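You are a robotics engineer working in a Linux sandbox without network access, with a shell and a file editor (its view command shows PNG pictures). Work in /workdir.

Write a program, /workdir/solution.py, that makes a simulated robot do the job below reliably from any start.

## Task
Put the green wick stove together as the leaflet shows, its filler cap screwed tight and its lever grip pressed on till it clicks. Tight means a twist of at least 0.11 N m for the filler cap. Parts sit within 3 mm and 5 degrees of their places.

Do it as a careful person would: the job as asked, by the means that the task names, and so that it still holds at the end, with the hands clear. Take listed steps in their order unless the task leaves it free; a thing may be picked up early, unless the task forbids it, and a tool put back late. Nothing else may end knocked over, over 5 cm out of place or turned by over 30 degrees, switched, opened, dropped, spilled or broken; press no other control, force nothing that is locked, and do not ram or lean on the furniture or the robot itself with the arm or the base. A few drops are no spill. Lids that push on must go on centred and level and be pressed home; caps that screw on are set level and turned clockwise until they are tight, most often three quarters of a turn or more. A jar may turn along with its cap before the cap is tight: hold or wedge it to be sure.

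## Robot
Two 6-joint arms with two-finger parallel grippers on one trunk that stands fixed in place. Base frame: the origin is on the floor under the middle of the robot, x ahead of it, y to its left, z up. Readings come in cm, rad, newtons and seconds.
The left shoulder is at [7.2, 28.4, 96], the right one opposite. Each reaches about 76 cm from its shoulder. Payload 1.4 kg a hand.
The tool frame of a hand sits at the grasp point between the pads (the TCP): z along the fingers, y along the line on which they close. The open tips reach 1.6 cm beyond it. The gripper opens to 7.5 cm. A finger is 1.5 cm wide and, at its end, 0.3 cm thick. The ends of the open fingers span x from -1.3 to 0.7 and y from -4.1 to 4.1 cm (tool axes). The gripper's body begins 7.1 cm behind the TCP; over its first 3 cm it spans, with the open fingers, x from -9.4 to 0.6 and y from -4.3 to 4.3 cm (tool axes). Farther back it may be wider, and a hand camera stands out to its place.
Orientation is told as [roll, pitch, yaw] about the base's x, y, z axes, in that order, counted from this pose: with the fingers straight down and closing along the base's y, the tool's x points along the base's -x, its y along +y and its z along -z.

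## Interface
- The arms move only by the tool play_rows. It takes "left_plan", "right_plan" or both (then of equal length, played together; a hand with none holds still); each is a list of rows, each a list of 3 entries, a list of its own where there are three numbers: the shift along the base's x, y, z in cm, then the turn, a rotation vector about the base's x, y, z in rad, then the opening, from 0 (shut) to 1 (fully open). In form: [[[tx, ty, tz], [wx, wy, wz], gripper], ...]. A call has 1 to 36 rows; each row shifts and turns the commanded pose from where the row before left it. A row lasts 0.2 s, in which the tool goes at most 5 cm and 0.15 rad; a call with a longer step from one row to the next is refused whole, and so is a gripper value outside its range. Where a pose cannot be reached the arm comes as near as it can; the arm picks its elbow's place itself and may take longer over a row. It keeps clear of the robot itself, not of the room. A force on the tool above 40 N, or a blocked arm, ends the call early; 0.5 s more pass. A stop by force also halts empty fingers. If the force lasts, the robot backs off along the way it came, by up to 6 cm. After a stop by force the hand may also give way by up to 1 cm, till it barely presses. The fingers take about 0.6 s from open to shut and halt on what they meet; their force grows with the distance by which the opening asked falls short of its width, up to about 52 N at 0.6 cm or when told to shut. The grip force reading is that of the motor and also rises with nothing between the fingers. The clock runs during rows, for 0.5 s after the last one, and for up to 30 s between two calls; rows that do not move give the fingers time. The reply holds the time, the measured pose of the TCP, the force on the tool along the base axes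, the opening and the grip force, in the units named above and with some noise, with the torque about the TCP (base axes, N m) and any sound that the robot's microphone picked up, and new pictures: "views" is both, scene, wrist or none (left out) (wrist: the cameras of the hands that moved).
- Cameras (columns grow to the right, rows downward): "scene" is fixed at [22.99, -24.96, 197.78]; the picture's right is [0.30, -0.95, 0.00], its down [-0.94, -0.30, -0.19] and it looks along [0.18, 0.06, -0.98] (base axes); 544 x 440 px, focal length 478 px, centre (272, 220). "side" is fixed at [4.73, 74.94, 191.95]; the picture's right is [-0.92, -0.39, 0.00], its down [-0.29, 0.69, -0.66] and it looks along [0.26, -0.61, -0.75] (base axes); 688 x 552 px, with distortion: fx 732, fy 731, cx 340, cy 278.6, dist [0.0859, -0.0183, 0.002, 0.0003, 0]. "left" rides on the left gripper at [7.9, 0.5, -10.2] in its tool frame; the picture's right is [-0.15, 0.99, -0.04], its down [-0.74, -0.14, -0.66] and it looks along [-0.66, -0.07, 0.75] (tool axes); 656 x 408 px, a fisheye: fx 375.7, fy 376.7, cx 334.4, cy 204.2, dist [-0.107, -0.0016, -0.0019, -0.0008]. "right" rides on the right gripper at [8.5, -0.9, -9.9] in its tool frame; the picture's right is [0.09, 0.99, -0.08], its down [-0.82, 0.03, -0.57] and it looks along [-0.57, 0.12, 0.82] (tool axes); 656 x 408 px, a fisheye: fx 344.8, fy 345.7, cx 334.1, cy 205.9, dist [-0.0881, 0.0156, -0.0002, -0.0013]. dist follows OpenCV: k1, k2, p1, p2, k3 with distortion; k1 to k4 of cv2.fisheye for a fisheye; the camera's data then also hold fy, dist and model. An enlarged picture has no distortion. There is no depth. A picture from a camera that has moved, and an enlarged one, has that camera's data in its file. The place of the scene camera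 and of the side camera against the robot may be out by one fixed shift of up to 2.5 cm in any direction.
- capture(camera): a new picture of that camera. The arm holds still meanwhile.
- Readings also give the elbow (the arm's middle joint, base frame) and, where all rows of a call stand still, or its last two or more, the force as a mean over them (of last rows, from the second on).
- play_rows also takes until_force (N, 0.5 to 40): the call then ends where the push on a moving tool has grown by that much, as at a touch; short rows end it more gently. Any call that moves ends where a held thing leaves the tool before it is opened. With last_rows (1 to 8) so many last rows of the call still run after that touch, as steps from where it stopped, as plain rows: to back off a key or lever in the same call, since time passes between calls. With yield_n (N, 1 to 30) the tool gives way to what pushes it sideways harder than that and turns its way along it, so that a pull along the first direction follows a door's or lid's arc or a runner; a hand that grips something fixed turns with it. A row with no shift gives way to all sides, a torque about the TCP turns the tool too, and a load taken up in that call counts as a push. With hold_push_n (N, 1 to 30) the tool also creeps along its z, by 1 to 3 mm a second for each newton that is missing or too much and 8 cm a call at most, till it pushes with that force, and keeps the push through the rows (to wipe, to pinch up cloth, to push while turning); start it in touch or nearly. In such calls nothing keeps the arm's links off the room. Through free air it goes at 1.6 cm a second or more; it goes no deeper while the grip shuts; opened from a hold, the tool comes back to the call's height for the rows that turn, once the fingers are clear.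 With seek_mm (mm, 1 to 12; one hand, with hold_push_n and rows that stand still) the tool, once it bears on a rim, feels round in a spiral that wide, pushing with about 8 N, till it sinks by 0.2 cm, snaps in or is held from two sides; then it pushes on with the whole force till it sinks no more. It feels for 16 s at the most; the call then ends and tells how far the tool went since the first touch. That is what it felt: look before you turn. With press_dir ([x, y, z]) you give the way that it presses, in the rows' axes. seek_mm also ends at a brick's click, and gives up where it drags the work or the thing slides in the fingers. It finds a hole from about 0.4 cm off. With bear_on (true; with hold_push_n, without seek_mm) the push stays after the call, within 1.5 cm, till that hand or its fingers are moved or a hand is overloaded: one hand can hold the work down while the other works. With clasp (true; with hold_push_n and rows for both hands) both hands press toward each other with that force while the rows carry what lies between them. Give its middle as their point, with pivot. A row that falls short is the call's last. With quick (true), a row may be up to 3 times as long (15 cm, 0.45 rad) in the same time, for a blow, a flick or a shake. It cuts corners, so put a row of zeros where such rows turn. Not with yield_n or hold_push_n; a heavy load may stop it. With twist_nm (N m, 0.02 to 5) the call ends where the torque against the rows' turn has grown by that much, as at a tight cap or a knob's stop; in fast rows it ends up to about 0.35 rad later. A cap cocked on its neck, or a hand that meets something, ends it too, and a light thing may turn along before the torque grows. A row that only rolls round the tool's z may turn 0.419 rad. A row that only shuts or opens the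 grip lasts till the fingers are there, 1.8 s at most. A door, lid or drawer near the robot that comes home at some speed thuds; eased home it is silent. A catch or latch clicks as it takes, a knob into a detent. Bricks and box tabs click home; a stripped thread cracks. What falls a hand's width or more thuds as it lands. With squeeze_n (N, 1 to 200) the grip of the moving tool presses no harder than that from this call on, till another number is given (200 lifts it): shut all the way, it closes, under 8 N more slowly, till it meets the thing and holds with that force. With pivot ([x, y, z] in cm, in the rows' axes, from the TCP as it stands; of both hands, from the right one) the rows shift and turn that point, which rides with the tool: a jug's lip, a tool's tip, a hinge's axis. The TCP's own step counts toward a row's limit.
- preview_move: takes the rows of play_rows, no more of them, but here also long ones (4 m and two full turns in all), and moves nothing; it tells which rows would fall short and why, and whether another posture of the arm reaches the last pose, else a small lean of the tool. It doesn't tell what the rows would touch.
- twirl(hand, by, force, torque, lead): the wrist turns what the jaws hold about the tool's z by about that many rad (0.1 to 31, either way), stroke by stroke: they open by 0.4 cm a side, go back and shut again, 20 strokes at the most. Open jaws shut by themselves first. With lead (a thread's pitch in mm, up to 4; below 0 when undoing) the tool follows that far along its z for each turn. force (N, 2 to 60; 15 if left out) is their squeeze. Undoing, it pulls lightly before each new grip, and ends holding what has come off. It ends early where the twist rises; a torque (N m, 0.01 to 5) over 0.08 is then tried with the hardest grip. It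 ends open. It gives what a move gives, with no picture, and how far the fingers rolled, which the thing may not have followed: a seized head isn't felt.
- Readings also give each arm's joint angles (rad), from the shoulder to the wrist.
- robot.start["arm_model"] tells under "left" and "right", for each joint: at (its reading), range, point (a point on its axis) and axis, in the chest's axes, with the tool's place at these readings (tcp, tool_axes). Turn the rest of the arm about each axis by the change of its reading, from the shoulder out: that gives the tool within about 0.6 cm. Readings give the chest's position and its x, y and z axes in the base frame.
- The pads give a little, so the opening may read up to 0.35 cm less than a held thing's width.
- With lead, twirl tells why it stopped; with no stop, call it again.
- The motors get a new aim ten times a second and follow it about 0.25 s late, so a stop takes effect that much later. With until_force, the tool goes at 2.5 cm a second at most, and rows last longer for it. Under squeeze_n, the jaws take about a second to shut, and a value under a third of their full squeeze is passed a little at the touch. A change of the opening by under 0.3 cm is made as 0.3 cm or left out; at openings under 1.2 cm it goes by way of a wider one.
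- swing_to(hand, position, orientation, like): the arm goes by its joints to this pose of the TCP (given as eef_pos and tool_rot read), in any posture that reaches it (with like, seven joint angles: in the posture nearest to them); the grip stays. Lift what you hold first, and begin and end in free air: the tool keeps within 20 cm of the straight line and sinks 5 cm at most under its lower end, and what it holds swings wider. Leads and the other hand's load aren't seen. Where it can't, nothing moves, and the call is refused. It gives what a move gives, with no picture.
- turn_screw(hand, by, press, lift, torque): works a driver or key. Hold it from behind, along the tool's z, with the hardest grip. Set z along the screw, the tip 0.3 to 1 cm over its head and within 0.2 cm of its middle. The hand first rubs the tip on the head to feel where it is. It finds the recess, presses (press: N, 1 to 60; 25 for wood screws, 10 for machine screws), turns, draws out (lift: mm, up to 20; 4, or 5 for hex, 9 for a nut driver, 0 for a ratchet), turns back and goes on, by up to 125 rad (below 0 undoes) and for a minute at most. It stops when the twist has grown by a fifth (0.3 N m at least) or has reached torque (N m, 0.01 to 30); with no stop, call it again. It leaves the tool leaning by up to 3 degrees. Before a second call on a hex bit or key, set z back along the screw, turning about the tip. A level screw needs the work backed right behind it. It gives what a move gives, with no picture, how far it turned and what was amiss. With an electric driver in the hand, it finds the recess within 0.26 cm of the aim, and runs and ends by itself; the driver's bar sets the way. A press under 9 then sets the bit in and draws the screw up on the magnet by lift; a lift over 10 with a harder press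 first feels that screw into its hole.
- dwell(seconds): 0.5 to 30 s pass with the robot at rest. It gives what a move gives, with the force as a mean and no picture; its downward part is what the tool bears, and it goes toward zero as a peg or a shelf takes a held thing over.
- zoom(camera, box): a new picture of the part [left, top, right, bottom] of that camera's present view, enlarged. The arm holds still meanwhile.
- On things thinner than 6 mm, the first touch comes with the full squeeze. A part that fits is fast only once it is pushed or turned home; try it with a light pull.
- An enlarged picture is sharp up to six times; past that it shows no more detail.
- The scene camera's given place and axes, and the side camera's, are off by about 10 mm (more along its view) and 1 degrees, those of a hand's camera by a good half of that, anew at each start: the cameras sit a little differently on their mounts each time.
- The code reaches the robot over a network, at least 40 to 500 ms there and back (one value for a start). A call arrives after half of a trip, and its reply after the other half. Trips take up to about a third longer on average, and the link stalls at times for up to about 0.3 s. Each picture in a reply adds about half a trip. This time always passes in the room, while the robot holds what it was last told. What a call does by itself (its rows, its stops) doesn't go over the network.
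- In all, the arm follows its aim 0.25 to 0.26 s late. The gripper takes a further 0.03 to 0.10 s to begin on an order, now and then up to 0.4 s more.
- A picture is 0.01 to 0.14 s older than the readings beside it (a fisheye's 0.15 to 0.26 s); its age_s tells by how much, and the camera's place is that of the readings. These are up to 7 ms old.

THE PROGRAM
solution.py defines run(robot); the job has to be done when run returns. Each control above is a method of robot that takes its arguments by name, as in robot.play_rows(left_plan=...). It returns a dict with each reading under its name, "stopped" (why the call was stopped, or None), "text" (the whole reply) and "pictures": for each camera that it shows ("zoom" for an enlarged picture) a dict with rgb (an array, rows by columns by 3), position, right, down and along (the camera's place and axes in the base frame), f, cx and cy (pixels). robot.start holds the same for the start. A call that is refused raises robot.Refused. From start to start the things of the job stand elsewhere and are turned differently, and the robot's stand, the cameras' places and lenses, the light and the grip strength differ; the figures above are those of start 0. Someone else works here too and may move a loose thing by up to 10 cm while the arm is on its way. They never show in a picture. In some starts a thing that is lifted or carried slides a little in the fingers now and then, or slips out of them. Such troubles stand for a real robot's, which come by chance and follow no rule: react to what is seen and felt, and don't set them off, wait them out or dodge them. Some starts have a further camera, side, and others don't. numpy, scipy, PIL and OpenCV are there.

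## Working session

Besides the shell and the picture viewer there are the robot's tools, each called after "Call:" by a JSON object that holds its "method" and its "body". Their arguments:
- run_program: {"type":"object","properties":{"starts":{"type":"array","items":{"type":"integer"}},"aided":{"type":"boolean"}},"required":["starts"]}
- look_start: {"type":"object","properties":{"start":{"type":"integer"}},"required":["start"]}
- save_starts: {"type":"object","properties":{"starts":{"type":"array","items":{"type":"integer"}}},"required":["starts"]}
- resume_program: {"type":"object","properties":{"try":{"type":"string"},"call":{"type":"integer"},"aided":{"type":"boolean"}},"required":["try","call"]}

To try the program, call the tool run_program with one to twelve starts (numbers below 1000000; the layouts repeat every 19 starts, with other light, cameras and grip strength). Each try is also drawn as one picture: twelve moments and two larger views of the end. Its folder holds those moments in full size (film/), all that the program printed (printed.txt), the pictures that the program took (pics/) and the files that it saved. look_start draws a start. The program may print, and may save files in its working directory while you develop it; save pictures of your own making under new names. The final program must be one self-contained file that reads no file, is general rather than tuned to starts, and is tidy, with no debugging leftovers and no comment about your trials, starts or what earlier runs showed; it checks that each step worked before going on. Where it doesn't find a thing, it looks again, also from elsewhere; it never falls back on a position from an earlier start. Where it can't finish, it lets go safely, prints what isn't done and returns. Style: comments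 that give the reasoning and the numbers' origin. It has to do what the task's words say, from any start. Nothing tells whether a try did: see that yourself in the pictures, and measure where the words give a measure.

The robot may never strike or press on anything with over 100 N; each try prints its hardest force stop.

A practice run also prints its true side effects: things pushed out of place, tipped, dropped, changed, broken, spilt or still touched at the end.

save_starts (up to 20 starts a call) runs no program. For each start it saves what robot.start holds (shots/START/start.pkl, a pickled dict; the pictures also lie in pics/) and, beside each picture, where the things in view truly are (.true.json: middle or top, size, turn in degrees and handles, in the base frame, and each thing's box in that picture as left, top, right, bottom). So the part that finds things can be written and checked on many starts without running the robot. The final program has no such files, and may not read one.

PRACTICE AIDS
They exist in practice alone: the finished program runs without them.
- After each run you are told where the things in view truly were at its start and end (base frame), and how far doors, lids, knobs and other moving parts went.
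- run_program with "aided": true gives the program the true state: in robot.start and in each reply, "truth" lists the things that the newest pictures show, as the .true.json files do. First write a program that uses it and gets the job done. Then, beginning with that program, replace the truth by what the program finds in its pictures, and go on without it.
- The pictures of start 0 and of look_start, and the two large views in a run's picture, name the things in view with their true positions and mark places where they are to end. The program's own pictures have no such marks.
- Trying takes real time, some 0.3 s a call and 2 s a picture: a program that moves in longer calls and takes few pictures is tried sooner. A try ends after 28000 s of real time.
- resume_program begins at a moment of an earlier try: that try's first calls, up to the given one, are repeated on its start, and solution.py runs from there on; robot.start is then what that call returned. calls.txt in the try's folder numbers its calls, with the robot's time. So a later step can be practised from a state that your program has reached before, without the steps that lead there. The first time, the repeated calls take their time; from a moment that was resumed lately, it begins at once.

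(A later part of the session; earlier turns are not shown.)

```bash
cd /workdir && cat src/HEAD.txt src/n_job.py && cat src/k_survey.py
```

```text
"""Puts the wick stove together.

Every part has a measured shape, whose edges are fitted to enlarged pictures. One Kalman filter
takes in all fits and so knows the parts' poses as well as the errors of the cameras and arms.
For each step a grasp is chosen that serves both where the part is and where it belongs, if need
be by way of a stop on the table. One arm carries, the other watches from the side, and the part
is looked at before it is taken, before it goes in, before it is let go and after.
"""
from m_handle import *

# ---------------------------------------------------------------------------
# The job
# ---------------------------------------------------------------------------

STEPS = ("grip", "cap", "wick", "narrow sleeve", "spreader", "wide sleeve", "shield", "post",
         "ring", "stand")  # as the leaflet numbers them
PATIENCE = 8  # mishaps with one part, after which it is given up
MISHAPS = (Trouble, ValueError, IndexError, cv2.error)  # a fit may break down on a useless picture


def carry(world, move):
    arm, part, source, target = move.arm, move.part, move.source, move.target
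    kind = Raking if move.way else Delivery
    kind = {"grip": Pressing, "cap": Screwing}[part.name] if target.is_fast else kind
    grasp = target.grasp(move.index)
    strokes = target.grasps[move.index[1:3]][target.free[move.index[:3]] * (kind is Screwing) > 0]
    busy = [arm.T, source.T @ source.grasp(move.index), *target.T @ strokes[::2],
            shifted(target.T @ grasp, target.depth * UP)]
    load = [*apply(inv(grasp), part.shape.middle * part.scale), part.radius]
    watch(world, world.other(arm), target.T[:3, 3] + (target.depth + 2) * UP, busy, load)
    if not arm.held:
        pick(world, move)
    kind(world, move).run()
    if move.catch:
        set_aside(world, arm)
        world.mislay(move.catch)


def open_seats(world, name):
    """The farthest first, so that the hand needn't reach over what is already in."""
    taken = [part.seat for part in world.named(name) if part.seat is not None]
    free = [seat for seat in seats(name, world.scale)
            if all(norm(seat[:2, 3] - other[:2, 3]) > 1 for other in taken)]
    return sorted(free, key=lambda seat: -(world.tank.T @ seat)[0, 3])


def set_aside(world, arm):
    source = present_place(world, arm.held)
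    move = best_move(Move(world, source, stop, stop.serves) for stop in stopovers(world, arm.held))
    if move and world.mishaps < PATIENCE / 2:
        carry(world, move)
    else:
        lay_down(world, arm)


def advance(world, name):
    """Make one move toward having all parts of that name in place."""
    for arm in world.arms:
        if arm.held and (arm.held.name != name or world.mishaps >= PATIENCE / 2):
            set_aside(world, arm)
    take_stock(world)
    astray = [rod for rack in world.missing for rod in world.on(rack.frame)]
    loose = sorted((part for part in world.named(name) if part.seat is None and part not in astray),
                   key=lambda part: part.T[0, 3])
    if not loose:
        raise Trouble(f"the {name} is nowhere to be seen")
    begun = [part for part in loose if part.frame.parent in (*world.arms, world.tank.frame)]
    free = open_seats(world, name)
    if begun and begun[0].frame.parent is world.tank.frame:  # it didn't sit well: once more
        free.sort(key=lambda seat: norm(seat[:3, 3] - begun[0].frame.local[:3, 3]))
    move = next_move(world, begun[:1] or loose, free[0])
    if move:
        carry(world, move)
    elif name in HOOPS:
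        hand_over(world, loose[0], free[0])
    elif begun and begun[0].frame.parent in world.arms:
        set_aside(world, begun[0].frame.parent)
    else:
        make_room(world, loose[0])
    if move and move.target.is_seat:
        move.part.seat = move.target.local
        inspect(world, move.part)
        world.mishaps = 0
    else:
        world.mishaps += 0.5  # so that detours can't go on for ever


def inspect(world, part):
    """A part that lies loose in its seat is taken up again if it isn't well within the limits."""
    if part.name not in FASTENED and misfit(part, world.tank.T @ part.seat) > 0.75:
        part.seat = None
        raise Trouble(f"the {part.name} doesn't sit well")


def get_clear(world):
    """After a mishap: find out what the hands hold, and take them up and away."""
    for arm in world.arms:
        if arm.held and not holds(arm):
            part, arm.held = arm.held, None
            with contextlib.suppress(Trouble):
                world.lose(part)
        with contextlib.suppress(Trouble):
            arm.relax()
            if not arm.held and arm.opening == 0:
                arm.set_gap(min(arm.gap + 1, FULL_GAP))
            back_off(world, arm)
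    for arm in sorted(world.arms, key=lambda arm: -arm.outward * arm.T[1, 3]) * 2:
        if not arm.held:  # a part stays over the table
            park(world, arm)


def assemble(world):
    for name in STEPS:
        while open_seats(world, name):
            try:
                advance(world, name)
            except MISHAPS as trouble:
                print(f"{name}: {trouble}")
                world.mishaps += 1
                get_clear(world)
            if world.mishaps >= PATIENCE:
                raise Trouble(f"the {name} can't be put in")


def run(robot):
    world = World(robot)
    try:
        survey(world)
        assemble(world)
        worst = max(misfit(part, world.tank.T @ part.seat) for part in world.on(world.tank.frame))
        print(f"The stove is put together, with no part off by over {worst:.0%} of the limits.")
    except MISHAPS as trouble:
        undone = [name for name in STEPS if not world.tank or open_seats(world, name)]
        print(f"Stopped: {trouble}. Not done: {', '.join(undone)}.")
        for arm in world.arms:
            if arm.held:
                with contextlib.suppress(Trouble):
                    lay_down(world, arm)
    get_clear(world)
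from j_route import *

# ---------------------------------------------------------------------------
# The first look round, and getting to know the robot's own errors
# ---------------------------------------------------------------------------

ANYWHERE = spread([2.5, 2.5, 0.01], [0.001, 0.001, 0.15])
IN_RACK = spread([0.08, 0.08, 0.05], [0.02, 0.02, 0])  # the holes are wider than the rods
SWEEP = [(47.0, y) for y in range(-74, 80, 25)]  # pictures round these cover the work area
SURE = 0.62  # the merit that true finds pass in a close-up


def panorama(world, name):
    """All that a fixed camera sees, three times as sharp: nine enlarged pictures joined."""
    third = np.array(world.robot.start["pictures"][name]["rgb"].shape[1::-1]) / 3
    tiles = [world.zoom(name, [*third * tile, *third * tile + third]) for tile in np.ndindex(3, 3)]
    f = np.median([tile.f for tile in tiles])
    low = f * np.min([-(tile.centre + 0.5) / tile.f for tile in tiles], 0)
    high = f * np.max([(tile.size - tile.centre - 0.5) / tile.f for tile in tiles], 0)
    width, height = np.round(high - low).astype(int)
    rgb = np.zeros((height, width, 3), np.uint8)
    for tile in tiles:
        placing = np.c_[np.eye(2) * f / tile.f, -low - 0.5 - tile.centre * f / tile.f]
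        cv2.warpAffine(np.ascontiguousarray(tile.rgb), placing, (width, height), rgb,
                       borderMode=cv2.BORDER_TRANSPARENT)
    return View(name, dict(rgb=rgb, f=f, cx=-low[0], cy=-low[1]), tiles[0].T)


def spot(world, view, part, ways):
    """Search a view for a part and check the best finds in a close-up: merit and pose."""
    area = WORK_AREA + [35 * (part.name == "leaflet"), 0]
    checked = [(0.0, T) for T in (np.eye(4), *part.examined)]
    for merit, T in Hunt(world, view, part, area).finds(ways):
        thing, enough = part.placed(T), len(checked) > len(part.examined) + 3
        if merit < max([0.45] + [best - 0.25 for best, _ in checked]) or enough:
            break
        if all(norm(thing.middle - part.placed(old).middle) > 2 for _, old in checked):
            close = world.close_up(view.name, extent(thing), 0.03) or view
            checked.append(Hunt(world, close, part, area).finds(ways, around(thing.middle, 1.6))[0])
    return max(checked, key=lambda found: found[0])


def find(world, view, part, ways):
    """Where on the table a view shows a part with all that stands on it; else None."""
    last, riders = part.T, world.on(part.frame)
    need = SURE - 0.12 * (part.searches > 0)  # what a later search finds is examined from near by
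    shapes = guises(part, riders)
    world.parts = [other for other in world.parts if other not in riders]
    for part.shape in shapes:
        merit, T = spot(world, view, part, ways)
        if merit >= need:
            break
    part.shape = SHAPES[part.name]
    world.parts += riders
    part.frame.put(world.table, last, NO_SLACK)
    return T if merit >= need else None


def sweep(world, places=SWEEP):
    """Views of the table from the hands' cameras, for what the fixed ones don't show."""
    for arm in world.arms:
        for target in np.insert(places, 2, world.level, 1):
            if abs(target[1] - arm.linkage.foot[1, 3]) < 45:
                poses = varied(arm, viewpoints(world, arm, target, 6)[0], 2)
                for _ in tour(world, arm, poses, 5):
                    yield world.close_up(arm.side, target + circle(24, 8))
        park(world, arm)


def check_cameras(world, tank):
    """Tie the fixed cameras to the tank, and do without a side camera that doesn't show it."""
    for name in world.fixed:
        view = world.close_up(name, extent(tank), 0.06)
        if not world.sight(view, tank, need=0.7) and name == "side":
            del world.cameras[name]


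def calibrate(world, arm, tank):
    """The hands are read some degrees off. Views of the tank from many postures tell by what."""
    poses = varied(arm, viewpoints(world, arm, tank.middle, 7)[0], 9)
    for turn, _ in enumerate(tour(world, arm, poses, 6)):
        view = world.close_up(arm.side, extent(tank), 0.12 if turn < 2 else 0.03)
        # The filter's first steps are too long for its linear model: trust them less.
        world.belief.fade(arm.play, 0, arm.PLAY * max(1, 4 - turn) ** 2)
        world.sight(view, tank, need=0.7)
        world.belief.fade(arm.play, 0, arm.PLAY)
    park(world, arm)


def fill(world, rack, cameras):
    """Stand a rod in each hole. The three that look the most like posts are taken for them."""
    holes, leads = rack.at(RACK_HOLES[rack.name]), []
    views = [world.close_up(name, np.r_[holes, holes + 15 * UP]) for name in cameras]
    for hole in holes:
        leads.append(0.0)
        for view, name in itertools.product(filter(None, views), RODS):
            thing = Thing(name, SHAPES[name], pose(hole), world.scale)
            outline = Outline(view, thing, world.scenery())
            if len(outline) > 8:
                leads[-1] += np.mean(outline.search(5)[1]) * (1 if name == "post" else -1)
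    for hole, lead in zip(holes, leads):
        rod = world.add("wick", rack.frame, pose(hole), IN_RACK)
        rod.known, rod.like_post = True, lead
    for rank, rod in enumerate(sorted(world.named(*RODS), key=lambda rod: -rod.like_post)):
        rod.name = "post" if rank < len(SOCKETS) else "wick"
        rod.shape = SHAPES[rod.name]


def search(world, views, needed):
    """Go through views for the missing parts, resting in their usual way, till these are seen."""
    for view in filter(None, views):
        for part in list(world.missing):
            T = find(world, view, part, rests(part)[:1])
            if T is None:
                continue
            part.frame.put(world.table, T, ANYWHERE)
            if part.name != "leaflet":
                world.look({part: NO_SLACK}, cameras=[view.name])
            admit(world, part, sorted({view.name, *world.fixed}))
            if part is world.tank:
                check_cameras(world, part)
        if all(part.known for part in needed):
            return


def admit(world, part, cameras):
    world.missing.remove(part)
    world.parts.append(part)
    if part.name in RACK_HOLES and not part.known:
        fill(world, part, cameras)
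    part.known, part.searches = True, 0


def vacancies(world, part):
    """The seats and racks' holes that are free for a part: their bases, and poses on these."""
    own = seats(part.name, part.scale) if part.name in SEAT_DEPTH else []
    places = [(world.tank, seat) for seat in own]
    for rack in world.named(*RACK_HOLES) if part.name in RODS else ():
        places += [(rack, hole) for hole in pose(np.array(RACK_HOLES[rack.name]) * part.scale)]
    rivals = [other for other in world.named(part.name, *RODS) if other is not part]
    return [(base, local) for base, local in places
            if all(norm((base.T @ local - other.T)[:3, 3]) > 1.5 for other in rivals)]


def lookouts(world, place):
    """Views to search for what was last at that place, the cheapest first."""
    for name in 2 * world.fixed:
        for arm in world.arms:
            park(world, arm)
        yield panorama(world, name)
    yield from sweep(world, [place[:2]])
    yield from sweep(world)


def leads(world, part):
    """Where a missing part may be, as frames and poses. It may have fallen over, and if it was
    last over a hole or a seat, it may have dropped into that."""
    for base, local in vacancies(world, part):
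        if norm((base.T @ local - part.T)[:2, 3]) < 1.4:
            yield base.frame, respun(part.name, base.T @ local, part.T)
    for view in filter(None, lookouts(world, part.middle)):
        T = find(world, view, part, rests(part))
        if T is not None:
            yield world.table, T


def play(part):
    """How far off a part may come to rest when it is let go. A wick's tube leaves it little."""
    guided = part.name == "wick" and part.frame.parent is not part.world.table
    return IN_RACK if guided else spread([0.4, 0.4, 0.3], 0.05)


def examine(world, part, base, T):
    """See from near by whether a missing part is about at T, either way up. Gives the evidence,
    to which one view adds 0.4 at the most, and the part's base, pose and doubt."""
    belief, slot, last, outcomes = world.belief, part.frame.slot, part.T, []
    part.frame.put(base, T, NO_SLACK)
    top = np.r_[part.middle[:2], extent(part)[:, 2].max() + 0.5]
    for arm in world.arms:
        with contextlib.suppress(Trouble):
            watch(world, arm, top, [world.other(arm).T])
    views, before = world.close_ups(extent(part)), (belief.x, belief.P)
    is_fallen = base is world.table and part.name in SEAT_DEPTH
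    for face in faces(part):
        belief.x, belief.P = map(np.copy, before)
        part.frame.put(base, T @ face, ON_TABLE if base is world.table else IN_RACK)
        world.locate(views, part, PROPPED if is_fallen else play(part))
        evidence = sum(max(world.margin(view, part, 0.4), -0.2) for view in views)
        outcomes.append((evidence, base, part.T, belief.P[slot, slot]))
    belief.x, belief.P = before
    part.frame.put(world.table, last, NO_SLACK)
    part.examined.append(T)
    return max(outcomes, key=lambda outcome: outcome[0])


def retrieve(world):
    """Search for each missing part, but give it up after the second time. A find that only one
    view bears out is taken only when there is nowhere else to look."""
    for part in [part for part in world.missing if part.searches < 2]:
        # Where it has been tried for in vain again and again, something else may look like it.
        part.examined = [part.T] * (world.mishaps >= 3 and not part.searches)
        part.searches += 1
        best = (0.05,)
        for lead in leads(world, part):
            best = max(best, examine(world, part, *lead), key=lambda outcome: outcome[0])
            if best[0] > 0.42:
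                break
        if best[1:]:
            part.frame.put(*best[1:])
            admit(world, part, list(world.cameras))
    if world.tank in world.missing:
        raise Trouble("the tank is nowhere to be seen")


def survey(world):
    for arm in world.arms:
        park(world, arm)
    names = ["tank", "ring", "stand", "shield", "wide sleeve", "leaflet", "narrow sleeve",
             "long rack", "short rack", "spreader", "grip", "cap"]  # the plainest to see first
    world.missing = [Part(world, name, world.table, np.eye(4), ANYWHERE) for name in names]
    needed = [part for part in world.missing if part.name != "leaflet"]  # that is just in the way
    world.tank = needed[0]
    views = (panorama(world, name) for name in ("scene", "side") if name in world.fixed)
    search(world, views, needed)
    if not world.tank.known:
        search(world, sweep(world), [world.tank])
    if not world.tank.known:
        raise Trouble("the tank is nowhere to be seen")
    for arm in world.arms:
        calibrate(world, arm, world.tank)
    world.missing = [part for part in needed if not part.known]
    retrieve(world)
    world.top = ConvexHull(extent(*world.parts)[:, :2]).equations


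def displaced(world, parts, cameras):
    """Those parts that aren't where they were: a glance at all, a close look at doubtful ones."""
    parts = [part for part in parts if part.name != "leaflet"]
    views = [world.close_up(name, extent(*parts)) for name in cameras if parts]
    for part in parts:
        fits = (world.match(view, part, NO_SLACK) for view in filter(None, views))
        is_doubtful = any(fit and fit.support < 0.55 for fit in fits)
        if is_doubtful and world.look({part: NUDGED})[0] is False:
            yield part


def take_stock(world):
    """Someone may have moved a thing: see if all is in its place, and look round for what isn't."""
    strays = list(displaced(world, world.on(world.table), ["scene"]))
    for part in strays:
        world.mislay(part)
    if strays or world.mishaps:
        retrieve(world)
```

```bash
cd /workdir && sed -n 1,250p src/m_handle.py
```

```text
from l_plan import *

# ---------------------------------------------------------------------------
# Taking a part and setting it down
# ---------------------------------------------------------------------------

HANGING = spread([0.3, 0.3, 0.7], 0.04)  # what lifting a tight rod may do to its rack
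STEERING = np.array([0.4, 0.4, 0.4, 0.02, 0.02, 0.04])  # a step of it that a look still follows


def misfit(part, T):
    """How far a part is from a pose, as a share of the 3 mm and 5 degrees that the task allows.
    Heights count for less: a part that is down is down, and it's the shapes that are off."""
    aim = part.placed(respun(part.name, T, part.T))
    return max(norm((part.middle - aim.middle) * [1, 1, 0.6]) / 0.3,
               norm(between(aim.T, part.T)[3:]) / (5 * DEG))


def in_hand(arm, size):
    """How a held part may have slid and turned between the pads, which fix it across them."""
    return spread(size * np.array([0.4, 0.1, 0.4]), size * np.array([0.05, 0.12, 0.05]),
                  PINCH - arm.held.frame.local[:3, 3])


def holds(arm):
    """The jaws read up to 5 mm under a part's width, or 3 mm over it. On a sleeve's thin wall,
    which curves along the fingers, they read up to 6 mm over it."""
    return arm.gap > 0.12 and -0.5 < arm.gap - arm.width < (0.6 if arm.width < 0.5 else 0.3)


def reach(arm, tool, hover, back=UP):
    """Aim from so far over the tool's pose, or back from it, and come to it."""
    arm.settle(shifted(tool, hover * back), 0.15, PINCH)
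    arm.droop = arm.lead
    arm.slide(shifted(tool, 0.3 * back), 1.0)
    arm.settle(tool, 0.08, PINCH, tries=5)


def take_hold(arm, part, T):
    """Shut the jaws on a part that is at T."""
    held = inv(arm.T) @ T
    arm.set_gap(0)
    if not holds(arm):
        arm.set_gap(0)  # the gripper is late at times
    if not holds(arm):
        if part.frame.parent not in arm.world.arms:
            arm.world.mislay(part)
        raise Trouble(f"the jaws missed the {part.name}")
    arm.held = part
    part.frame.put(arm, arm.T @ held, NO_SLACK)
    part.frame.loosen(spread([0.08, 0.15, 0.08], 0.03, PINCH - held[:3, 3]))


def trace_rack(world, arm, rack):
    """See how a rack hangs on the rod in the hand, or where it has come down."""
    flat = upright([*rack.T[:2, 3], world.level], yaw_of(rack.T))
    if not (world.look({rack: HANGING, arm.held: in_hand(arm, 0.5)})[0]
            and extent(rack)[:, 2].min() > world.level - 0.4):
        rack.frame.put(world.table, flat, ON_TABLE)
        if not world.look({rack: ON_TABLE})[0]:
            raise Trouble(f"it can't be seen whether the {arm.held.name} comes out of its rack")


def steady(world, arm, rack, aim):
    """The tool's next pose for a hanging rack, which drifts and sags: a little toward where it
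    stood, the rod upright, its lowest corner some mm up, but no part of it high enough to fall."""
    step = between(rack.T, respun(rack.name, rack.home, rack.T))
    step[3:5] = np.cross(arm.held.T[:3, 2], UP)[:2]
    step = np.clip(step / 2 / STEERING, -1, 1) * STEERING
    corners = extent(rack)[::2, 2] - world.level
    step[2] = arm.T[2, 3] - aim[2, 3] + max(min(0.9 - corners.min(), 1.6 - corners.max()), 0)
    turned = nudge(rack.T, step) @ inv(rack.T) @ aim
    return turned if arm.leeway(turned) > 2 * LEEWAY else shifted(aim, step[2] * UP)


def draw_out(world, arm, rack):
    """Lift a rod out of its rack. A post may sit so tight that the rack comes along: then it is
    held just clear of the table, until the rack has slid off it by its own weight."""
    rod, start, stood = arm.held, arm.T, rack.T
    aim = shifted(start, 0.9 * UP)
    try:
        for _ in range(45):  # that takes about 15 minutes
            arm.lift(aim, 1.0)
            trace_rack(world, arm, rack)
            foot = rack.own(rod.T[:3, 3])
            if rack.at(foot * [1, 1, 0])[2] < world.level + 0.35:  # the rack stands
                if foot[2] > 5.7:
                    return
                rise = 5.0 if rod.name == "wick" else 0.9
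                aim = shifted(aim, (arm.T[2, 3] - aim[2, 3] + rise) * UP)
                continue
            if rod.name == "wick" or foot[2] > 5.7:
                break
            rack.home = stood if rack.home is None else rack.home
            aim = steady(world, arm, rack, aim)
            for _ in range(2):
                world.call("dwell", seconds=30)
                rod.frame.loosen(in_hand(arm, 0.2))  # it creeps in the fingers, too
        raise Trouble(f"the {rod.name} doesn't come out of its rack")
    except Trouble:
        if holds(arm) and rack.own(rod.T[:3, 3])[2] < 4.5:
            arm.slide(shifted(arm.T, (start[2, 3] - arm.T[2, 3]) * UP), 0.7)
            let_go(arm, rack.frame, rod.T, 2.5)
        raise


def let_go(arm, base, T, gap):
    part, arm.held = arm.held, None
    part.frame.put(base, T, spread([0.08, 0.08, 0.12], 0.012))
    arm.set_gap(gap)
    return part


def come_down(world, arm, T):
    """Someone may move a thing while the arm is on its way. So it halts over the height of all
    loose things, as far as it reaches, and looks round before it goes down among them."""
    rises = np.arange(0, max(world.level + 13.5 - T[2, 3], 0) + 1)
    poses = shifted(T, rises[:, None] * UP)
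    free = room(world, arm, arm.joints(poses), 1.0)
    fine = (arm.leeway(poses) > LEEWAY) & (free > free[0] - 0.25) | (rises == 0)
    travel(world, arm, poses[fine][-1])
    near = [part for part in world.on(world.table)
            if norm(part.middle - T[:3, 3]) < part.radius + 25]
    for part in displaced(world, near, [arm.side, *world.fixed]):
        world.lose(part)
    if rises[fine][-1] > 1:
        travel(world, arm, T)


def lowest(arm, tool):
    """How far down the open hand reaches at this pose."""
    balls = hand_balls(arm.opening)
    return np.min(apply(tool, balls[:, :3])[:, 2] - balls[:, 3])


def deepened(arm, part, grasp):
    """The stand's band is only 6 mm high, so the tips go right down to its underside."""
    spare = lowest(arm, grasp)
    return shifted(grasp, -spare * UP) if part.name == "stand" and 0 < spare < 0.6 else grasp


def pick(world, move):
    arm, part, source = move.arm, move.part, move.source
    grasp, before, rack = source.grasp(move.index), part.T, world.owner(source.base)
    planned, posture = source.T @ grasp, inv(part.T) @ source.T
    arm.opening, arm.width = source.gaps[move.index[1]], grasps(part)[2][move.index[1]]
    come_down(world, arm, shifted(planned, 4.5 * UP))
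    slacks = {rack: NUDGED, part: IN_RACK} if rack else {part: NUDGED}
    if world.look(slacks)[0] is False:
        world.lose(rack or part)
    seen = respun(part.name, part.T, before) @ posture
    tool = seen @ deepened(arm, part, grasp)
    if norm(between(planned, tool)[:3]) > 1.2:
        raise Trouble(f"the {part.name} has moved")
    reach(arm, shifted(tool, max(world.level + 0.1 - lowest(arm, tool), 0) * UP), 2.8)
    take_hold(arm, part, seen)
    if rack and rack is not world.tank:
        draw_out(world, arm, rack)
    elif not source.is_fast:
        arm.lift(shifted(arm.T, (source.depth + 2.3) * UP))


def make_room(world, part):
    """Pull the tank away from a part that lies close by it, by its neck or a socket: in all by
    less than the 5 cm that a thing may end out of place."""
    tank = world.tank
    tank.home = tank.T if tank.home is None else tank.home
    knob = max(tank.at([NECK, *SOCKETS + 3 * UP]), key=lambda top: norm(top - part.middle))
    length = 4.2 - norm(between(tank.home, tank.T)[:3])
    way = length * unit((knob - tank.T[:3, 3]) * [1, 1, 0])
    tools = pose(knob - 0.7 * UP, hand_axes(YAWS, TILTS[:, None])).reshape(-1, 4, 4) @ pose(-PINCH)
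    merits = [quality(world, arm, None, tools, 4.5, 3.6, False)
              * (arm.leeway(shifted(tools, 2 * way)) > LEEWAY) for arm in world.arms]
    skin = tank.at(tank.shape.skin(1.5)) + way
    if (length < 0.5 or tank.distance(part.middle[None])[0] > part.radius + 6 or not np.any(merits)
            or clearance(world.things(tank, *world.on(tank.frame)), skin, 0.0, 1.0) < 0.5):
        world.mislay(part)
        raise Trouble(f"no hand can get the {part.name} to a place")
    side, best = divmod(np.argmax(merits), len(tools))
    arm, tool = world.arms[side], tools[best]
    watch(world, world.other(arm), knob + UP, [arm.T, tool, shifted(tool, way)])
    arm.opening, grasp = 3.6, inv(tank.T) @ tool
    come_down(world, arm, shifted(tool, 4.5 * UP))
    if world.look({tank: NUDGED})[0] is False:
        world.lose(tank)
    reach(arm, tank.T @ grasp, 2.8)
    arm.set_gap(0)
    start = arm.T
    for _ in range(14):  # each cm of lead adds a few newtons, till the tank follows
        gone = between(start, arm.T)[:3] @ unit(way)
        if gone < length - 0.3:
            arm.slide(shifted(start, min(gone + 1, length) * unit(way)), 0.5)
    arm.relax()
    tank.frame.put(world.table, shifted(tank.T, between(start, arm.T)[:3] * [1, 1, 0]), NUDGED)
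    arm.set_gap(3.6)
    arm.slide(shifted(arm.T, 4.5 * UP))
    if not world.look({tank: NUDGED})[0]:
        world.lose(tank)


def hand_over(world, part, seat):
    """Pass a ring or stand to the other hand in the air. That is for when the table has no spot
    to change the grasp at, or when it lies upside down: a finger through it can't turn it over."""
    source = present_place(world, part)
    move = Move(world, source, source, source.serves)
    if move.value <= 0:
        return make_room(world, part)
    giver, taker = move.arm, world.other(move.arm)
    park(world, taker)
    if not giver.held:
        pick(world, move)
    ways = meetings(world, giver, Place(world, part, world.tank.frame, seat))
    merit, offer, grasp = max(ways, key=lambda way: way[0], default=(0, None, None))
    if merit <= 0:
        raise Trouble(f"the {part.name} can't be handed over")
    travel(world, giver, offer)
    taker.opening, taker.width = source.gaps[0], grasps(part)[2][0]
    for distance in (10, 4.5):
        travel(world, taker, part.T @ shifted(grasp, distance * UP))
        if not world.look({part: in_hand(giver, 2)})[0]:
            raise Trouble(f"it can't be seen how the {part.name} sits in the hand")
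    reach(taker, part.T @ deepened(taker, part, grasp), 2.8, part.T[:3, 2])
    take_hold(taker, part, part.T)
    giver.held = None
    giver.set_gap(source.gaps[0])
    away = -np.sign(giver.T[:, 2] @ part.T[:, 2]) * part.T[:3, 2]
    giver.slide(shifted(giver.T, 3 * away))
    taker.slide(shifted(taker.T, -3 * away))
    park(world, giver)


def lay_down(world, arm):
    """Let a part down on a free spot just as it is held, even if it then falls over."""
    part, foot, load = arm.held, arm.linkage.foot[:3, 3], load_balls(arm)
    for lean, spot in itertools.product((0, 0.3, -0.3, -0.6), free_spots(world, part, 30)):
        turn = about(2, bearing(spot - foot)) @ about(1, -lean) @ about(2, -arm.q[0])
        T = pose(spot, turn) @ shifted(arm.T, -part.middle)
        T = shifted(T, (world.level + 0.3 - np.min(apply(T, load[:, :3])[:, 2] - load[:, 3])) * UP)
        poses = shifted(T, np.outer([4, 0], UP))
        if arm.leeway(poses).min() > LEEWAY and room(world, arm, arm.joints(poses), 1).min() > 0.1:
            travel(world, arm, poses[0])
            arm.slide(T, 0.7)
            world.mislay(let_go(arm, world.table, part.T, min(arm.gap + 1.5, FULL_GAP)))
            return arm.slide(poses[0])
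    raise Trouble(f"there is no place for the {part.name}")


class Delivery:
    """Bringing a held part down on a place."""
```

```bash
cd /workdir && sed -n 250,470p src/m_handle.py; cat src/f_parts.py
```

```text
    def __init__(self, world, move):
        self.world, self.move = world, move
        self.arm, self.part, self.target = move.arm, move.part, move.target
        self.base, self.index = world.owner(move.target.base), (move.index[0], *AS_HELD)
        self.grasp, self.aside = None, np.zeros(3)

    def tool(self, height):
        """The tool's pose that has the part so high over its place."""
        held, T = self.part.frame.local, self.target.T
        T = respun(self.part.name, T, T @ self.grasp @ held)
        return shifted(T, self.aside + height * UP) @ inv(held)

    @property
    def height(self):
        return self.part.T[2, 3] - self.target.T[2, 3]

    @property
    def foot(self):
        return self.part.frame.local[:3, 3]

    def look(self, slack):
        """Look at the part and at what it goes on; whether the part is where it should be."""
        part, base = self.part, self.base
        points = np.r_[extent(part), self.target.T[:3, 3] + circle(6, 8, min(self.target.depth, 9))]
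        verdicts = self.world.look({base: NUDGED, part: slack} if base else {part: slack}, points)
        if base and verdicts[0] is False:
            self.world.lose(base)
        return verdicts[-1] is not False

    def check(self):
        """Look how the part is held now, as it may slide; gives how far that moved the aim."""
        before = self.tool(0)
        if not (self.look(in_hand(self.arm, 1)) or self.look(in_hand(self.arm, 3))):
            raise Trouble(f"it can't be seen how the {self.part.name} sits in the hand")
        return norm(between(before, self.tool(0)) * [1, 1, 1, 4, 4, 4])

    def aim(self):
        """Choose the hand's heading at the place, for the grasp as it truly is."""
        old = self.target
        self.target = Place(self.world, self.part, old.base, old.local, old.drop)
        if self.target.serves[self.index] <= 0:
            raise Trouble(f"the {self.part.name} can't be set down as it is held")
        self.grasp = self.target.grasp(self.index)

    def approach(self):
        for _ in range(4):
            self.aim()
            travel(self.world, self.arm, self.tool(self.target.depth + 2.5))
            if self.check() < 1.0:
                return
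        raise Trouble(f"the {self.part.name} keeps sliding in the hand")

    def align(self, height):
        for _ in range(3):
            self.arm.settle(self.tool(height + 0.8), 0.15, self.foot)
            moved = self.check()
            if moved < 0.3:
                break
        if moved > 0.6:  # something gives way before the hand: don't chase it
            raise Trouble(f"the place for the {self.part.name} doesn't keep still")
        self.arm.settle(self.tool(height + 0.35), 0.05, self.foot)
        self.arm.droop = self.arm.lead

    def sink(self, start, end):
        """Lower the part, the first bit by itself; False if something stops it. Friction makes
        the arm lag by up to 0.6 cm, so twice that much strain means a touch (of some 5 N)."""
        for height in np.linspace(max(start - 0.6, end), end, int((start - end) / 2.5) + 2):
            self.arm.slide(self.tool(height), 0.7)
            while self.height > height + 0.3:
                if self.arm.strain[2] < -1.3:
                    self.arm.relax()
                    return self.part.name in RODS and self.height < 1.3  # then it's the bottom
                self.arm.slide(self.tool(height), 0.7)
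        return True

    def lower(self, end):
        """Down to that height, with a look and a fresh aim before each narrow passage. The two
        big sleeves have theirs on the burner plate."""
        gates = [self.target.depth] + [0.8] * int(self.target.depth > 9.5 * self.part.scale)
        for gate, stop in zip(gates, [gate + 1.0 for gate in gates[1:]] + [end]):
            for turn in range(5):
                self.aside = polar(0.15 * (turn > 1), 2.1 * turn)  # feel round if it doesn't go in
                self.align(gate)
                if self.sink(gate, stop):
                    break
            else:
                raise Trouble(f"the {self.part.name} doesn't go in")

    def fit(self):
        """Bring the part home and see that it is there before it is let go."""
        end = self.target.drop + (0.3 if self.part.name == "wick" else 0.1)
        for turn in range(3):
            self.lower(end)
            self.arm.settle(self.tool(end), 0.06, self.foot, tries=3)
            self.check()
            if misfit(self.part, shifted(self.target.T, end * UP)) < 0.7 + 0.3 * turn:
                return
            self.arm.slide(self.tool(self.target.depth + 0.8))
        raise Trouble(f"the {self.part.name} doesn't sit right")

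    def release(self, height=0.0):
        part, target = self.part, self.target
        rest = shifted(respun(part.name, target.T, part.T), height * UP)
        rest[:2, 3] = part.T[:2, 3]
        let_go(self.arm, target.base, rest, target.gaps[-1])
        self.arm.slide(shifted(self.arm.T, 4.5 * UP))
        if not self.look(play(part)):
            self.world.lose(part)

    def run(self):
        self.approach()
        self.fit()
        self.release()


class Raking(Delivery):
    def run(self):
        self.approach()
        self.lower(0.4)
        for self.target in self.move.way:
            self.aim()
            self.arm.slide(self.tool(0.4), 0.7)
            self.arm.settle(self.tool(0.4), 0.2, self.foot)
        catch, back = self.move.catch, unit(between(self.target.T, self.move.target.T)[:3])
        shift = self.target.T[:3, 3] + (self.part.bore - 1) * back - catch.middle
        catch.frame.put(self.world.table, shifted(catch.T, shift * [1, 1, 0]), ON_TABLE)
        self.arm.lift(self.tool(3.0))


class Fastening(Delivery):
    """What gets fast on the tank is never lifted once it is on, or the tank would come along."""

    @property
    def is_on(self):
        return norm(self.part.T[:3, 3] - self.target.T[:3, 3]) < self.target.depth + 0.5

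    def run(self):
        try:
            if self.is_on:
                self.aim()
            else:
                self.approach()
                self.lower(self.START)
            self.fasten()
        finally:
            if self.arm.held and self.is_on:
                self.arm.relax()
                self.release(max(self.height, 0))


class Pressing(Fastening):
    START = 0.5  # the grip slides down its pin freely until it is 3 mm from home

    def fasten(self):
        arm, sounds = self.arm, self.world.sounds
        # The pin is outside the tank's foot. A push that leans inward doesn't tip the tank.
        way = -UP - 0.1 * self.base.T[:3, 0]
        for force in range(3, 36, 3):  # push fits take up to about 25 N
            with contextlib.suppress(Trouble):  # the robot may take the push for a blocked arm
                arm.bear(self.tool(self.height), force * way, self.foot, rest=2)
            clicked = any("snap" in sound or "click" in sound for sound in sounds)
            if clicked:
                break
        for share in (0.6, 0.3):
            arm.bear(self.tool(self.height), share * force * way, self.foot)
        if not clicked:
            raise Trouble("the grip doesn't click")
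        print(f"The grip has clicked at {force} N.")


class Screwing(Fastening):
    """The cap takes nearly three turns. The neck is mostly too far for a hand that points
    straight down, so the tilted hand is led round it, stroke by stroke."""

    START = 1.0  # on the neck's rim
    TIGHT = 0.22  # N m over the free run: twice what is asked, and 7 times the reading's noise
    PUSH = 4.0  # N: makes the thread catch, and keeps the tank from turning along

    def headings(self, heading, step):
        """The headings that the hand can go through from this one on, that way round."""
        free = self.target.free[self.index[:3]]
        onward = (heading + step * np.arange(1, 20)) % len(YAWS)
        return list(itertools.takewhile(lambda next_: free[next_] > 0.6 * free.max(), onward))

    def regrip(self, heading):
        """Let go, swing back and take hold again, at the height that the cap has come to."""
        arm, cap, target = self.arm, self.part, self.target
        arm.relax()
        rest = shifted(target.T, max(self.height, 0) * UP)
        let_go(arm, target.base, rest, target.gaps[-1])
        back = [heading] + self.headings(heading, 1)
        arm.follow(arm.joints(shifted(rest, 1.5 * UP) @ target.grasps[-1, 0, back]), 4.0)
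        if not self.look(spread([0.15, 0.15, 0.3], 0.04)):
            self.world.lose(cap)
        self.grasp = target.grasps[-1, 0, back[-1]]
        reach(arm, shifted(target.T, self.height * UP) @ self.grasp, 1.5)
        take_hold(arm, cap, cap.T)
        return back[-1]

    def fasten(self):
        arm, heading, twists = self.arm, self.target.heading(self.index), []
        while len(twists) < 6 * len(YAWS):
            stroke = self.headings(heading, -1)
            for heading in stroke or [heading]:
                self.grasp = self.target.grasps[-1, 0, heading]
                arm.bear(self.tool(self.height), -self.PUSH * UP, self.foot)
                twists.append(arm.moment[2])
                latest = twists[-6:] - np.clip(np.median(twists), -0.1, 0.1)  # less the friction
                if np.sum(latest > self.TIGHT) >= 2 and self.height < 0.35:
                    print(f"The cap is tight at {latest.max():.2f} N m.")
                    return
            heading = self.regrip(heading)
        raise Trouble("the cap doesn't get tight")
from e_kin import *

# ---------------------------------------------------------------------------
# The stove's parts and what else stands about. The sizes were measured in close-up pictures and
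# hold for a tank 24 cm across; one common scale for them all is found at each start. Every
# origin is the middle of the underside, and the tank's x points along its lever.
# ---------------------------------------------------------------------------

TUBES = circle(3.8, 8, 1.2, 22.5 * DEG)  # where the wicks' feet end up
SOCKETS = circle(9.5, 3, 5.5, 30 * DEG)  # and the posts'
NECK, PIN = np.array([0, 9.6, 8.8]), np.array([14.2, 0, 8.2])  # their tops
PLATE = 9.42  # the floor of the burner plate
HOLE_DEPTH = 3.9
RACK_HOLES = {
    "long rack": [(x, y, 0.6) for x in (-5.4, -1.8, 1.8, 5.4) for y in (-2.0, 2.0)],
    "short rack": [(x, 0, 0.6) for x in (-4.5, 0, 4.5)],
}


def rod(radius, length, colour):
    return Shape(lathe([(0, 0), (radius - 0.16, 0), (radius, 0.3), (radius, length - 0.3),
                        (radius - 0.16, length), (0, length)], colour))


def sleeve(inner, outer, height, colour, rim):
    return Shape(lathe([(inner, 0), (outer, 0), (outer, height), (inner, height), (inner, 0)],
                       colour, colours={2: rim}, blind=(0, 4)))


def fin(angle):
    side = [(7.0, 0), (10.4, 0), (10.4, 2.75), (4.0, 2.75), (4.0, 2.0)]
    return block([about(2, angle) @ [r, y, z] for r, z in side for y in (-0.28, 0.28)], BLACK)


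def leaflet():
    """A card that leans back by 30 degrees, with the three darkest of its pictures."""
    lean = about(1, 30 * DEG)
    pictures = [circle(size, 12)[:, ::-1] * [1, 1, squat] + [0, y, z] for y, z, size, squat in
                ((14.8, 21.3, 3.9, 0.74), (-5.0, 4.2, 2.9, 1.15), (-15.2, 4.4, 3.4, 1.0))]
    card = np.array(list(itertools.product([0], (-20.8, 20.8), (0, 29.4))))
    return Shape(block(np.r_[card, card + [0.1, 0, 0]] @ lean.T, PAPER),
                 *[block(np.r_[p, p - [0.02, 0, 0]] @ lean.T, GREEN) for p in pictures])


SHAPES = {
    "tank": Shape(
        lathe([(11.935, 0), (11.935, 4.72), (11.29, 5.49), (0, 5.49)], GREEN, blind=(0,)),
        lathe([(0, 9.0), (6.69, 9.0), (6.69, 10.2), (6.43, 10.2), (6.43, PLATE), (0, PLATE)],
              IRON, colours={1: BLACK, 3: BLACK}),
        lathe([(0.955, 5.49), (0.955, 8.8), (0.79, 8.8), (0, 8.8)], BRASS, NECK, {2: IRON}),
        lathe([(0.35, 6.8), (0.35, 8.0), (0.25, 8.2), (0, 8.2)], STEEL, PIN, blind=(1,)),
        box((3, 15.2), (-0.85, 0.85), (6.5, 6.8), STEEL),
        *[lathe([(0.75, PLATE), (0.75, 10.2), (0.6, 10.2), (0.6, 9.43), (0, 9.43)], IRON, at,
                {1: STEEL, 3: BLACK}, blind=(3,)) for at in TUBES],
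        *[lathe([(0.75, 5.49), (0.75, 9.0)], IRON, at, blind=(0, 1)) for at in TUBES],
        *[lathe([(1.04, 5.49), (1.04, 8.5), (0.78, 8.5), (0.78, 5.5), (0, 5.5)], GREEN, at,
                {1: PALE_GREEN, 3: BLACK}, blind=(3,)) for at in SOCKETS]),
    "grip": Shape(lathe([(0, 0.01), (0.49, 0.01), (0.79, 0), (1.09, 2.4), (0.79, 2.8), (0, 2.8)],
                        RED, colours={0: BLACK})),
    "cap": Shape(lathe([(0, 0), (1.61, 0), (1.61, 1.97), (0, 1.97)], BRASS)),
    "wick": rod(0.45, 11.0, COTTON),
    "narrow sleeve": sleeve(2.7, 2.84, 8.0, TIN, COTTON),
    "spreader": Shape(lathe([(0, 0.8), (3.1, 0.8), (3.1, 1.04), (0.7, 1.24), (0.7, 2.64),
                             (0.5, 2.87), (0, 2.87)], IRON, colours={3: BLACK}),
                      lathe([(0, 0), (2.4, 0), (2.4, 0.8)], IRON, blind=(2,))),
    "wide sleeve": sleeve(4.78, 4.93, 9.0, TIN, COTTON),
    "shield": sleeve(5.95, 6.1, 10.0, GREEN, PALE_GREEN),
    "post": rod(0.59, 14.5, BLACK),
    "ring": Shape(lathe([(6.38, 1.55), (11.02, 1.55), (11.02, 2.9), (10.76, 2.9), (10.76, 1.8),
                         (6.38, 1.8), (6.38, 1.55)], GREEN, colours={2: PALE_GREEN}, blind=(6,)),
                  *[lathe([(0.59, 1.8), (0, 1.9)], STEEL, at) for at in SOCKETS],
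                  *[lathe([(0, 0), (1.0, 0), (1.0, 1.55)], STEEL, at, blind=(2,))
                    for at in SOCKETS]),
    "stand": Shape(lathe([(7.0, 0), (8.1, 0), (8.1, 0.6), (7.0, 0.6), (7.0, 0)], BLACK,
                         blind=(4,)), *[fin((45 + 90 * k) * DEG) for k in range(4)]),
    "long rack": Shape(box((-7.25, 7.25), (-3.75, 3.75), (0, 4.5), OAK)),
    "short rack": Shape(box((-6.75, 6.75), (-3.0, 3.0), (0, 4.5), OAK)),
    "leaflet": leaflet(),
}
# How often a shape repeats in a full turn about its z; the others are round.
SYMMETRY = {"tank": 1, "leaflet": 1, "long rack": 2, "short rack": 2, "ring": 3, "stand": 4}
RODS, FASTENED = ("wick", "post"), ("grip", "cap")
SLEEVES = ("narrow sleeve", "wide sleeve", "shield")
ROLLERS = RODS + FASTENED + SLEEVES  # these can lie on their side
HOOPS = ("ring", "stand")  # and these upside down
# How far a part rises from its seat till it is free of it.
SEAT_DEPTH = {"grip": 1.3, "cap": 1.03, "wick": 9.0, "narrow sleeve": 2.8, "spreader": 0.8,
              "wide sleeve": 10.1, "shield": 10.1, "post": 3.0, "ring": 1.55, "stand": 1.1}


def seats(name, scale):
    """Where parts of that name belong, in the tank's frame."""
    ring = SOCKETS[0, 2] + 14.5 - SEAT_DEPTH["ring"]
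    heights = {"spreader": PLATE + 8.0 - SEAT_DEPTH["spreader"], "ring": ring, "stand": ring + 1.8}
    places = {"grip": [PIN - SEAT_DEPTH["grip"] * UP], "cap": [NECK - SEAT_DEPTH["cap"] * UP],
              "wick": TUBES, "post": SOCKETS}
    return pose(np.array(places.get(name, [heights.get(name, PLATE) * UP])) * scale)


def respun(name, T, like):
    """The pose T of a part, turned within its symmetry so as to be nearest to another pose."""
    spin = yaw_of(inv(T) @ like)
    if name in SYMMETRY:
        spin -= wrap(spin, 2 * np.pi / SYMMETRY[name])
    return T @ upright((0, 0, 0), spin)
```

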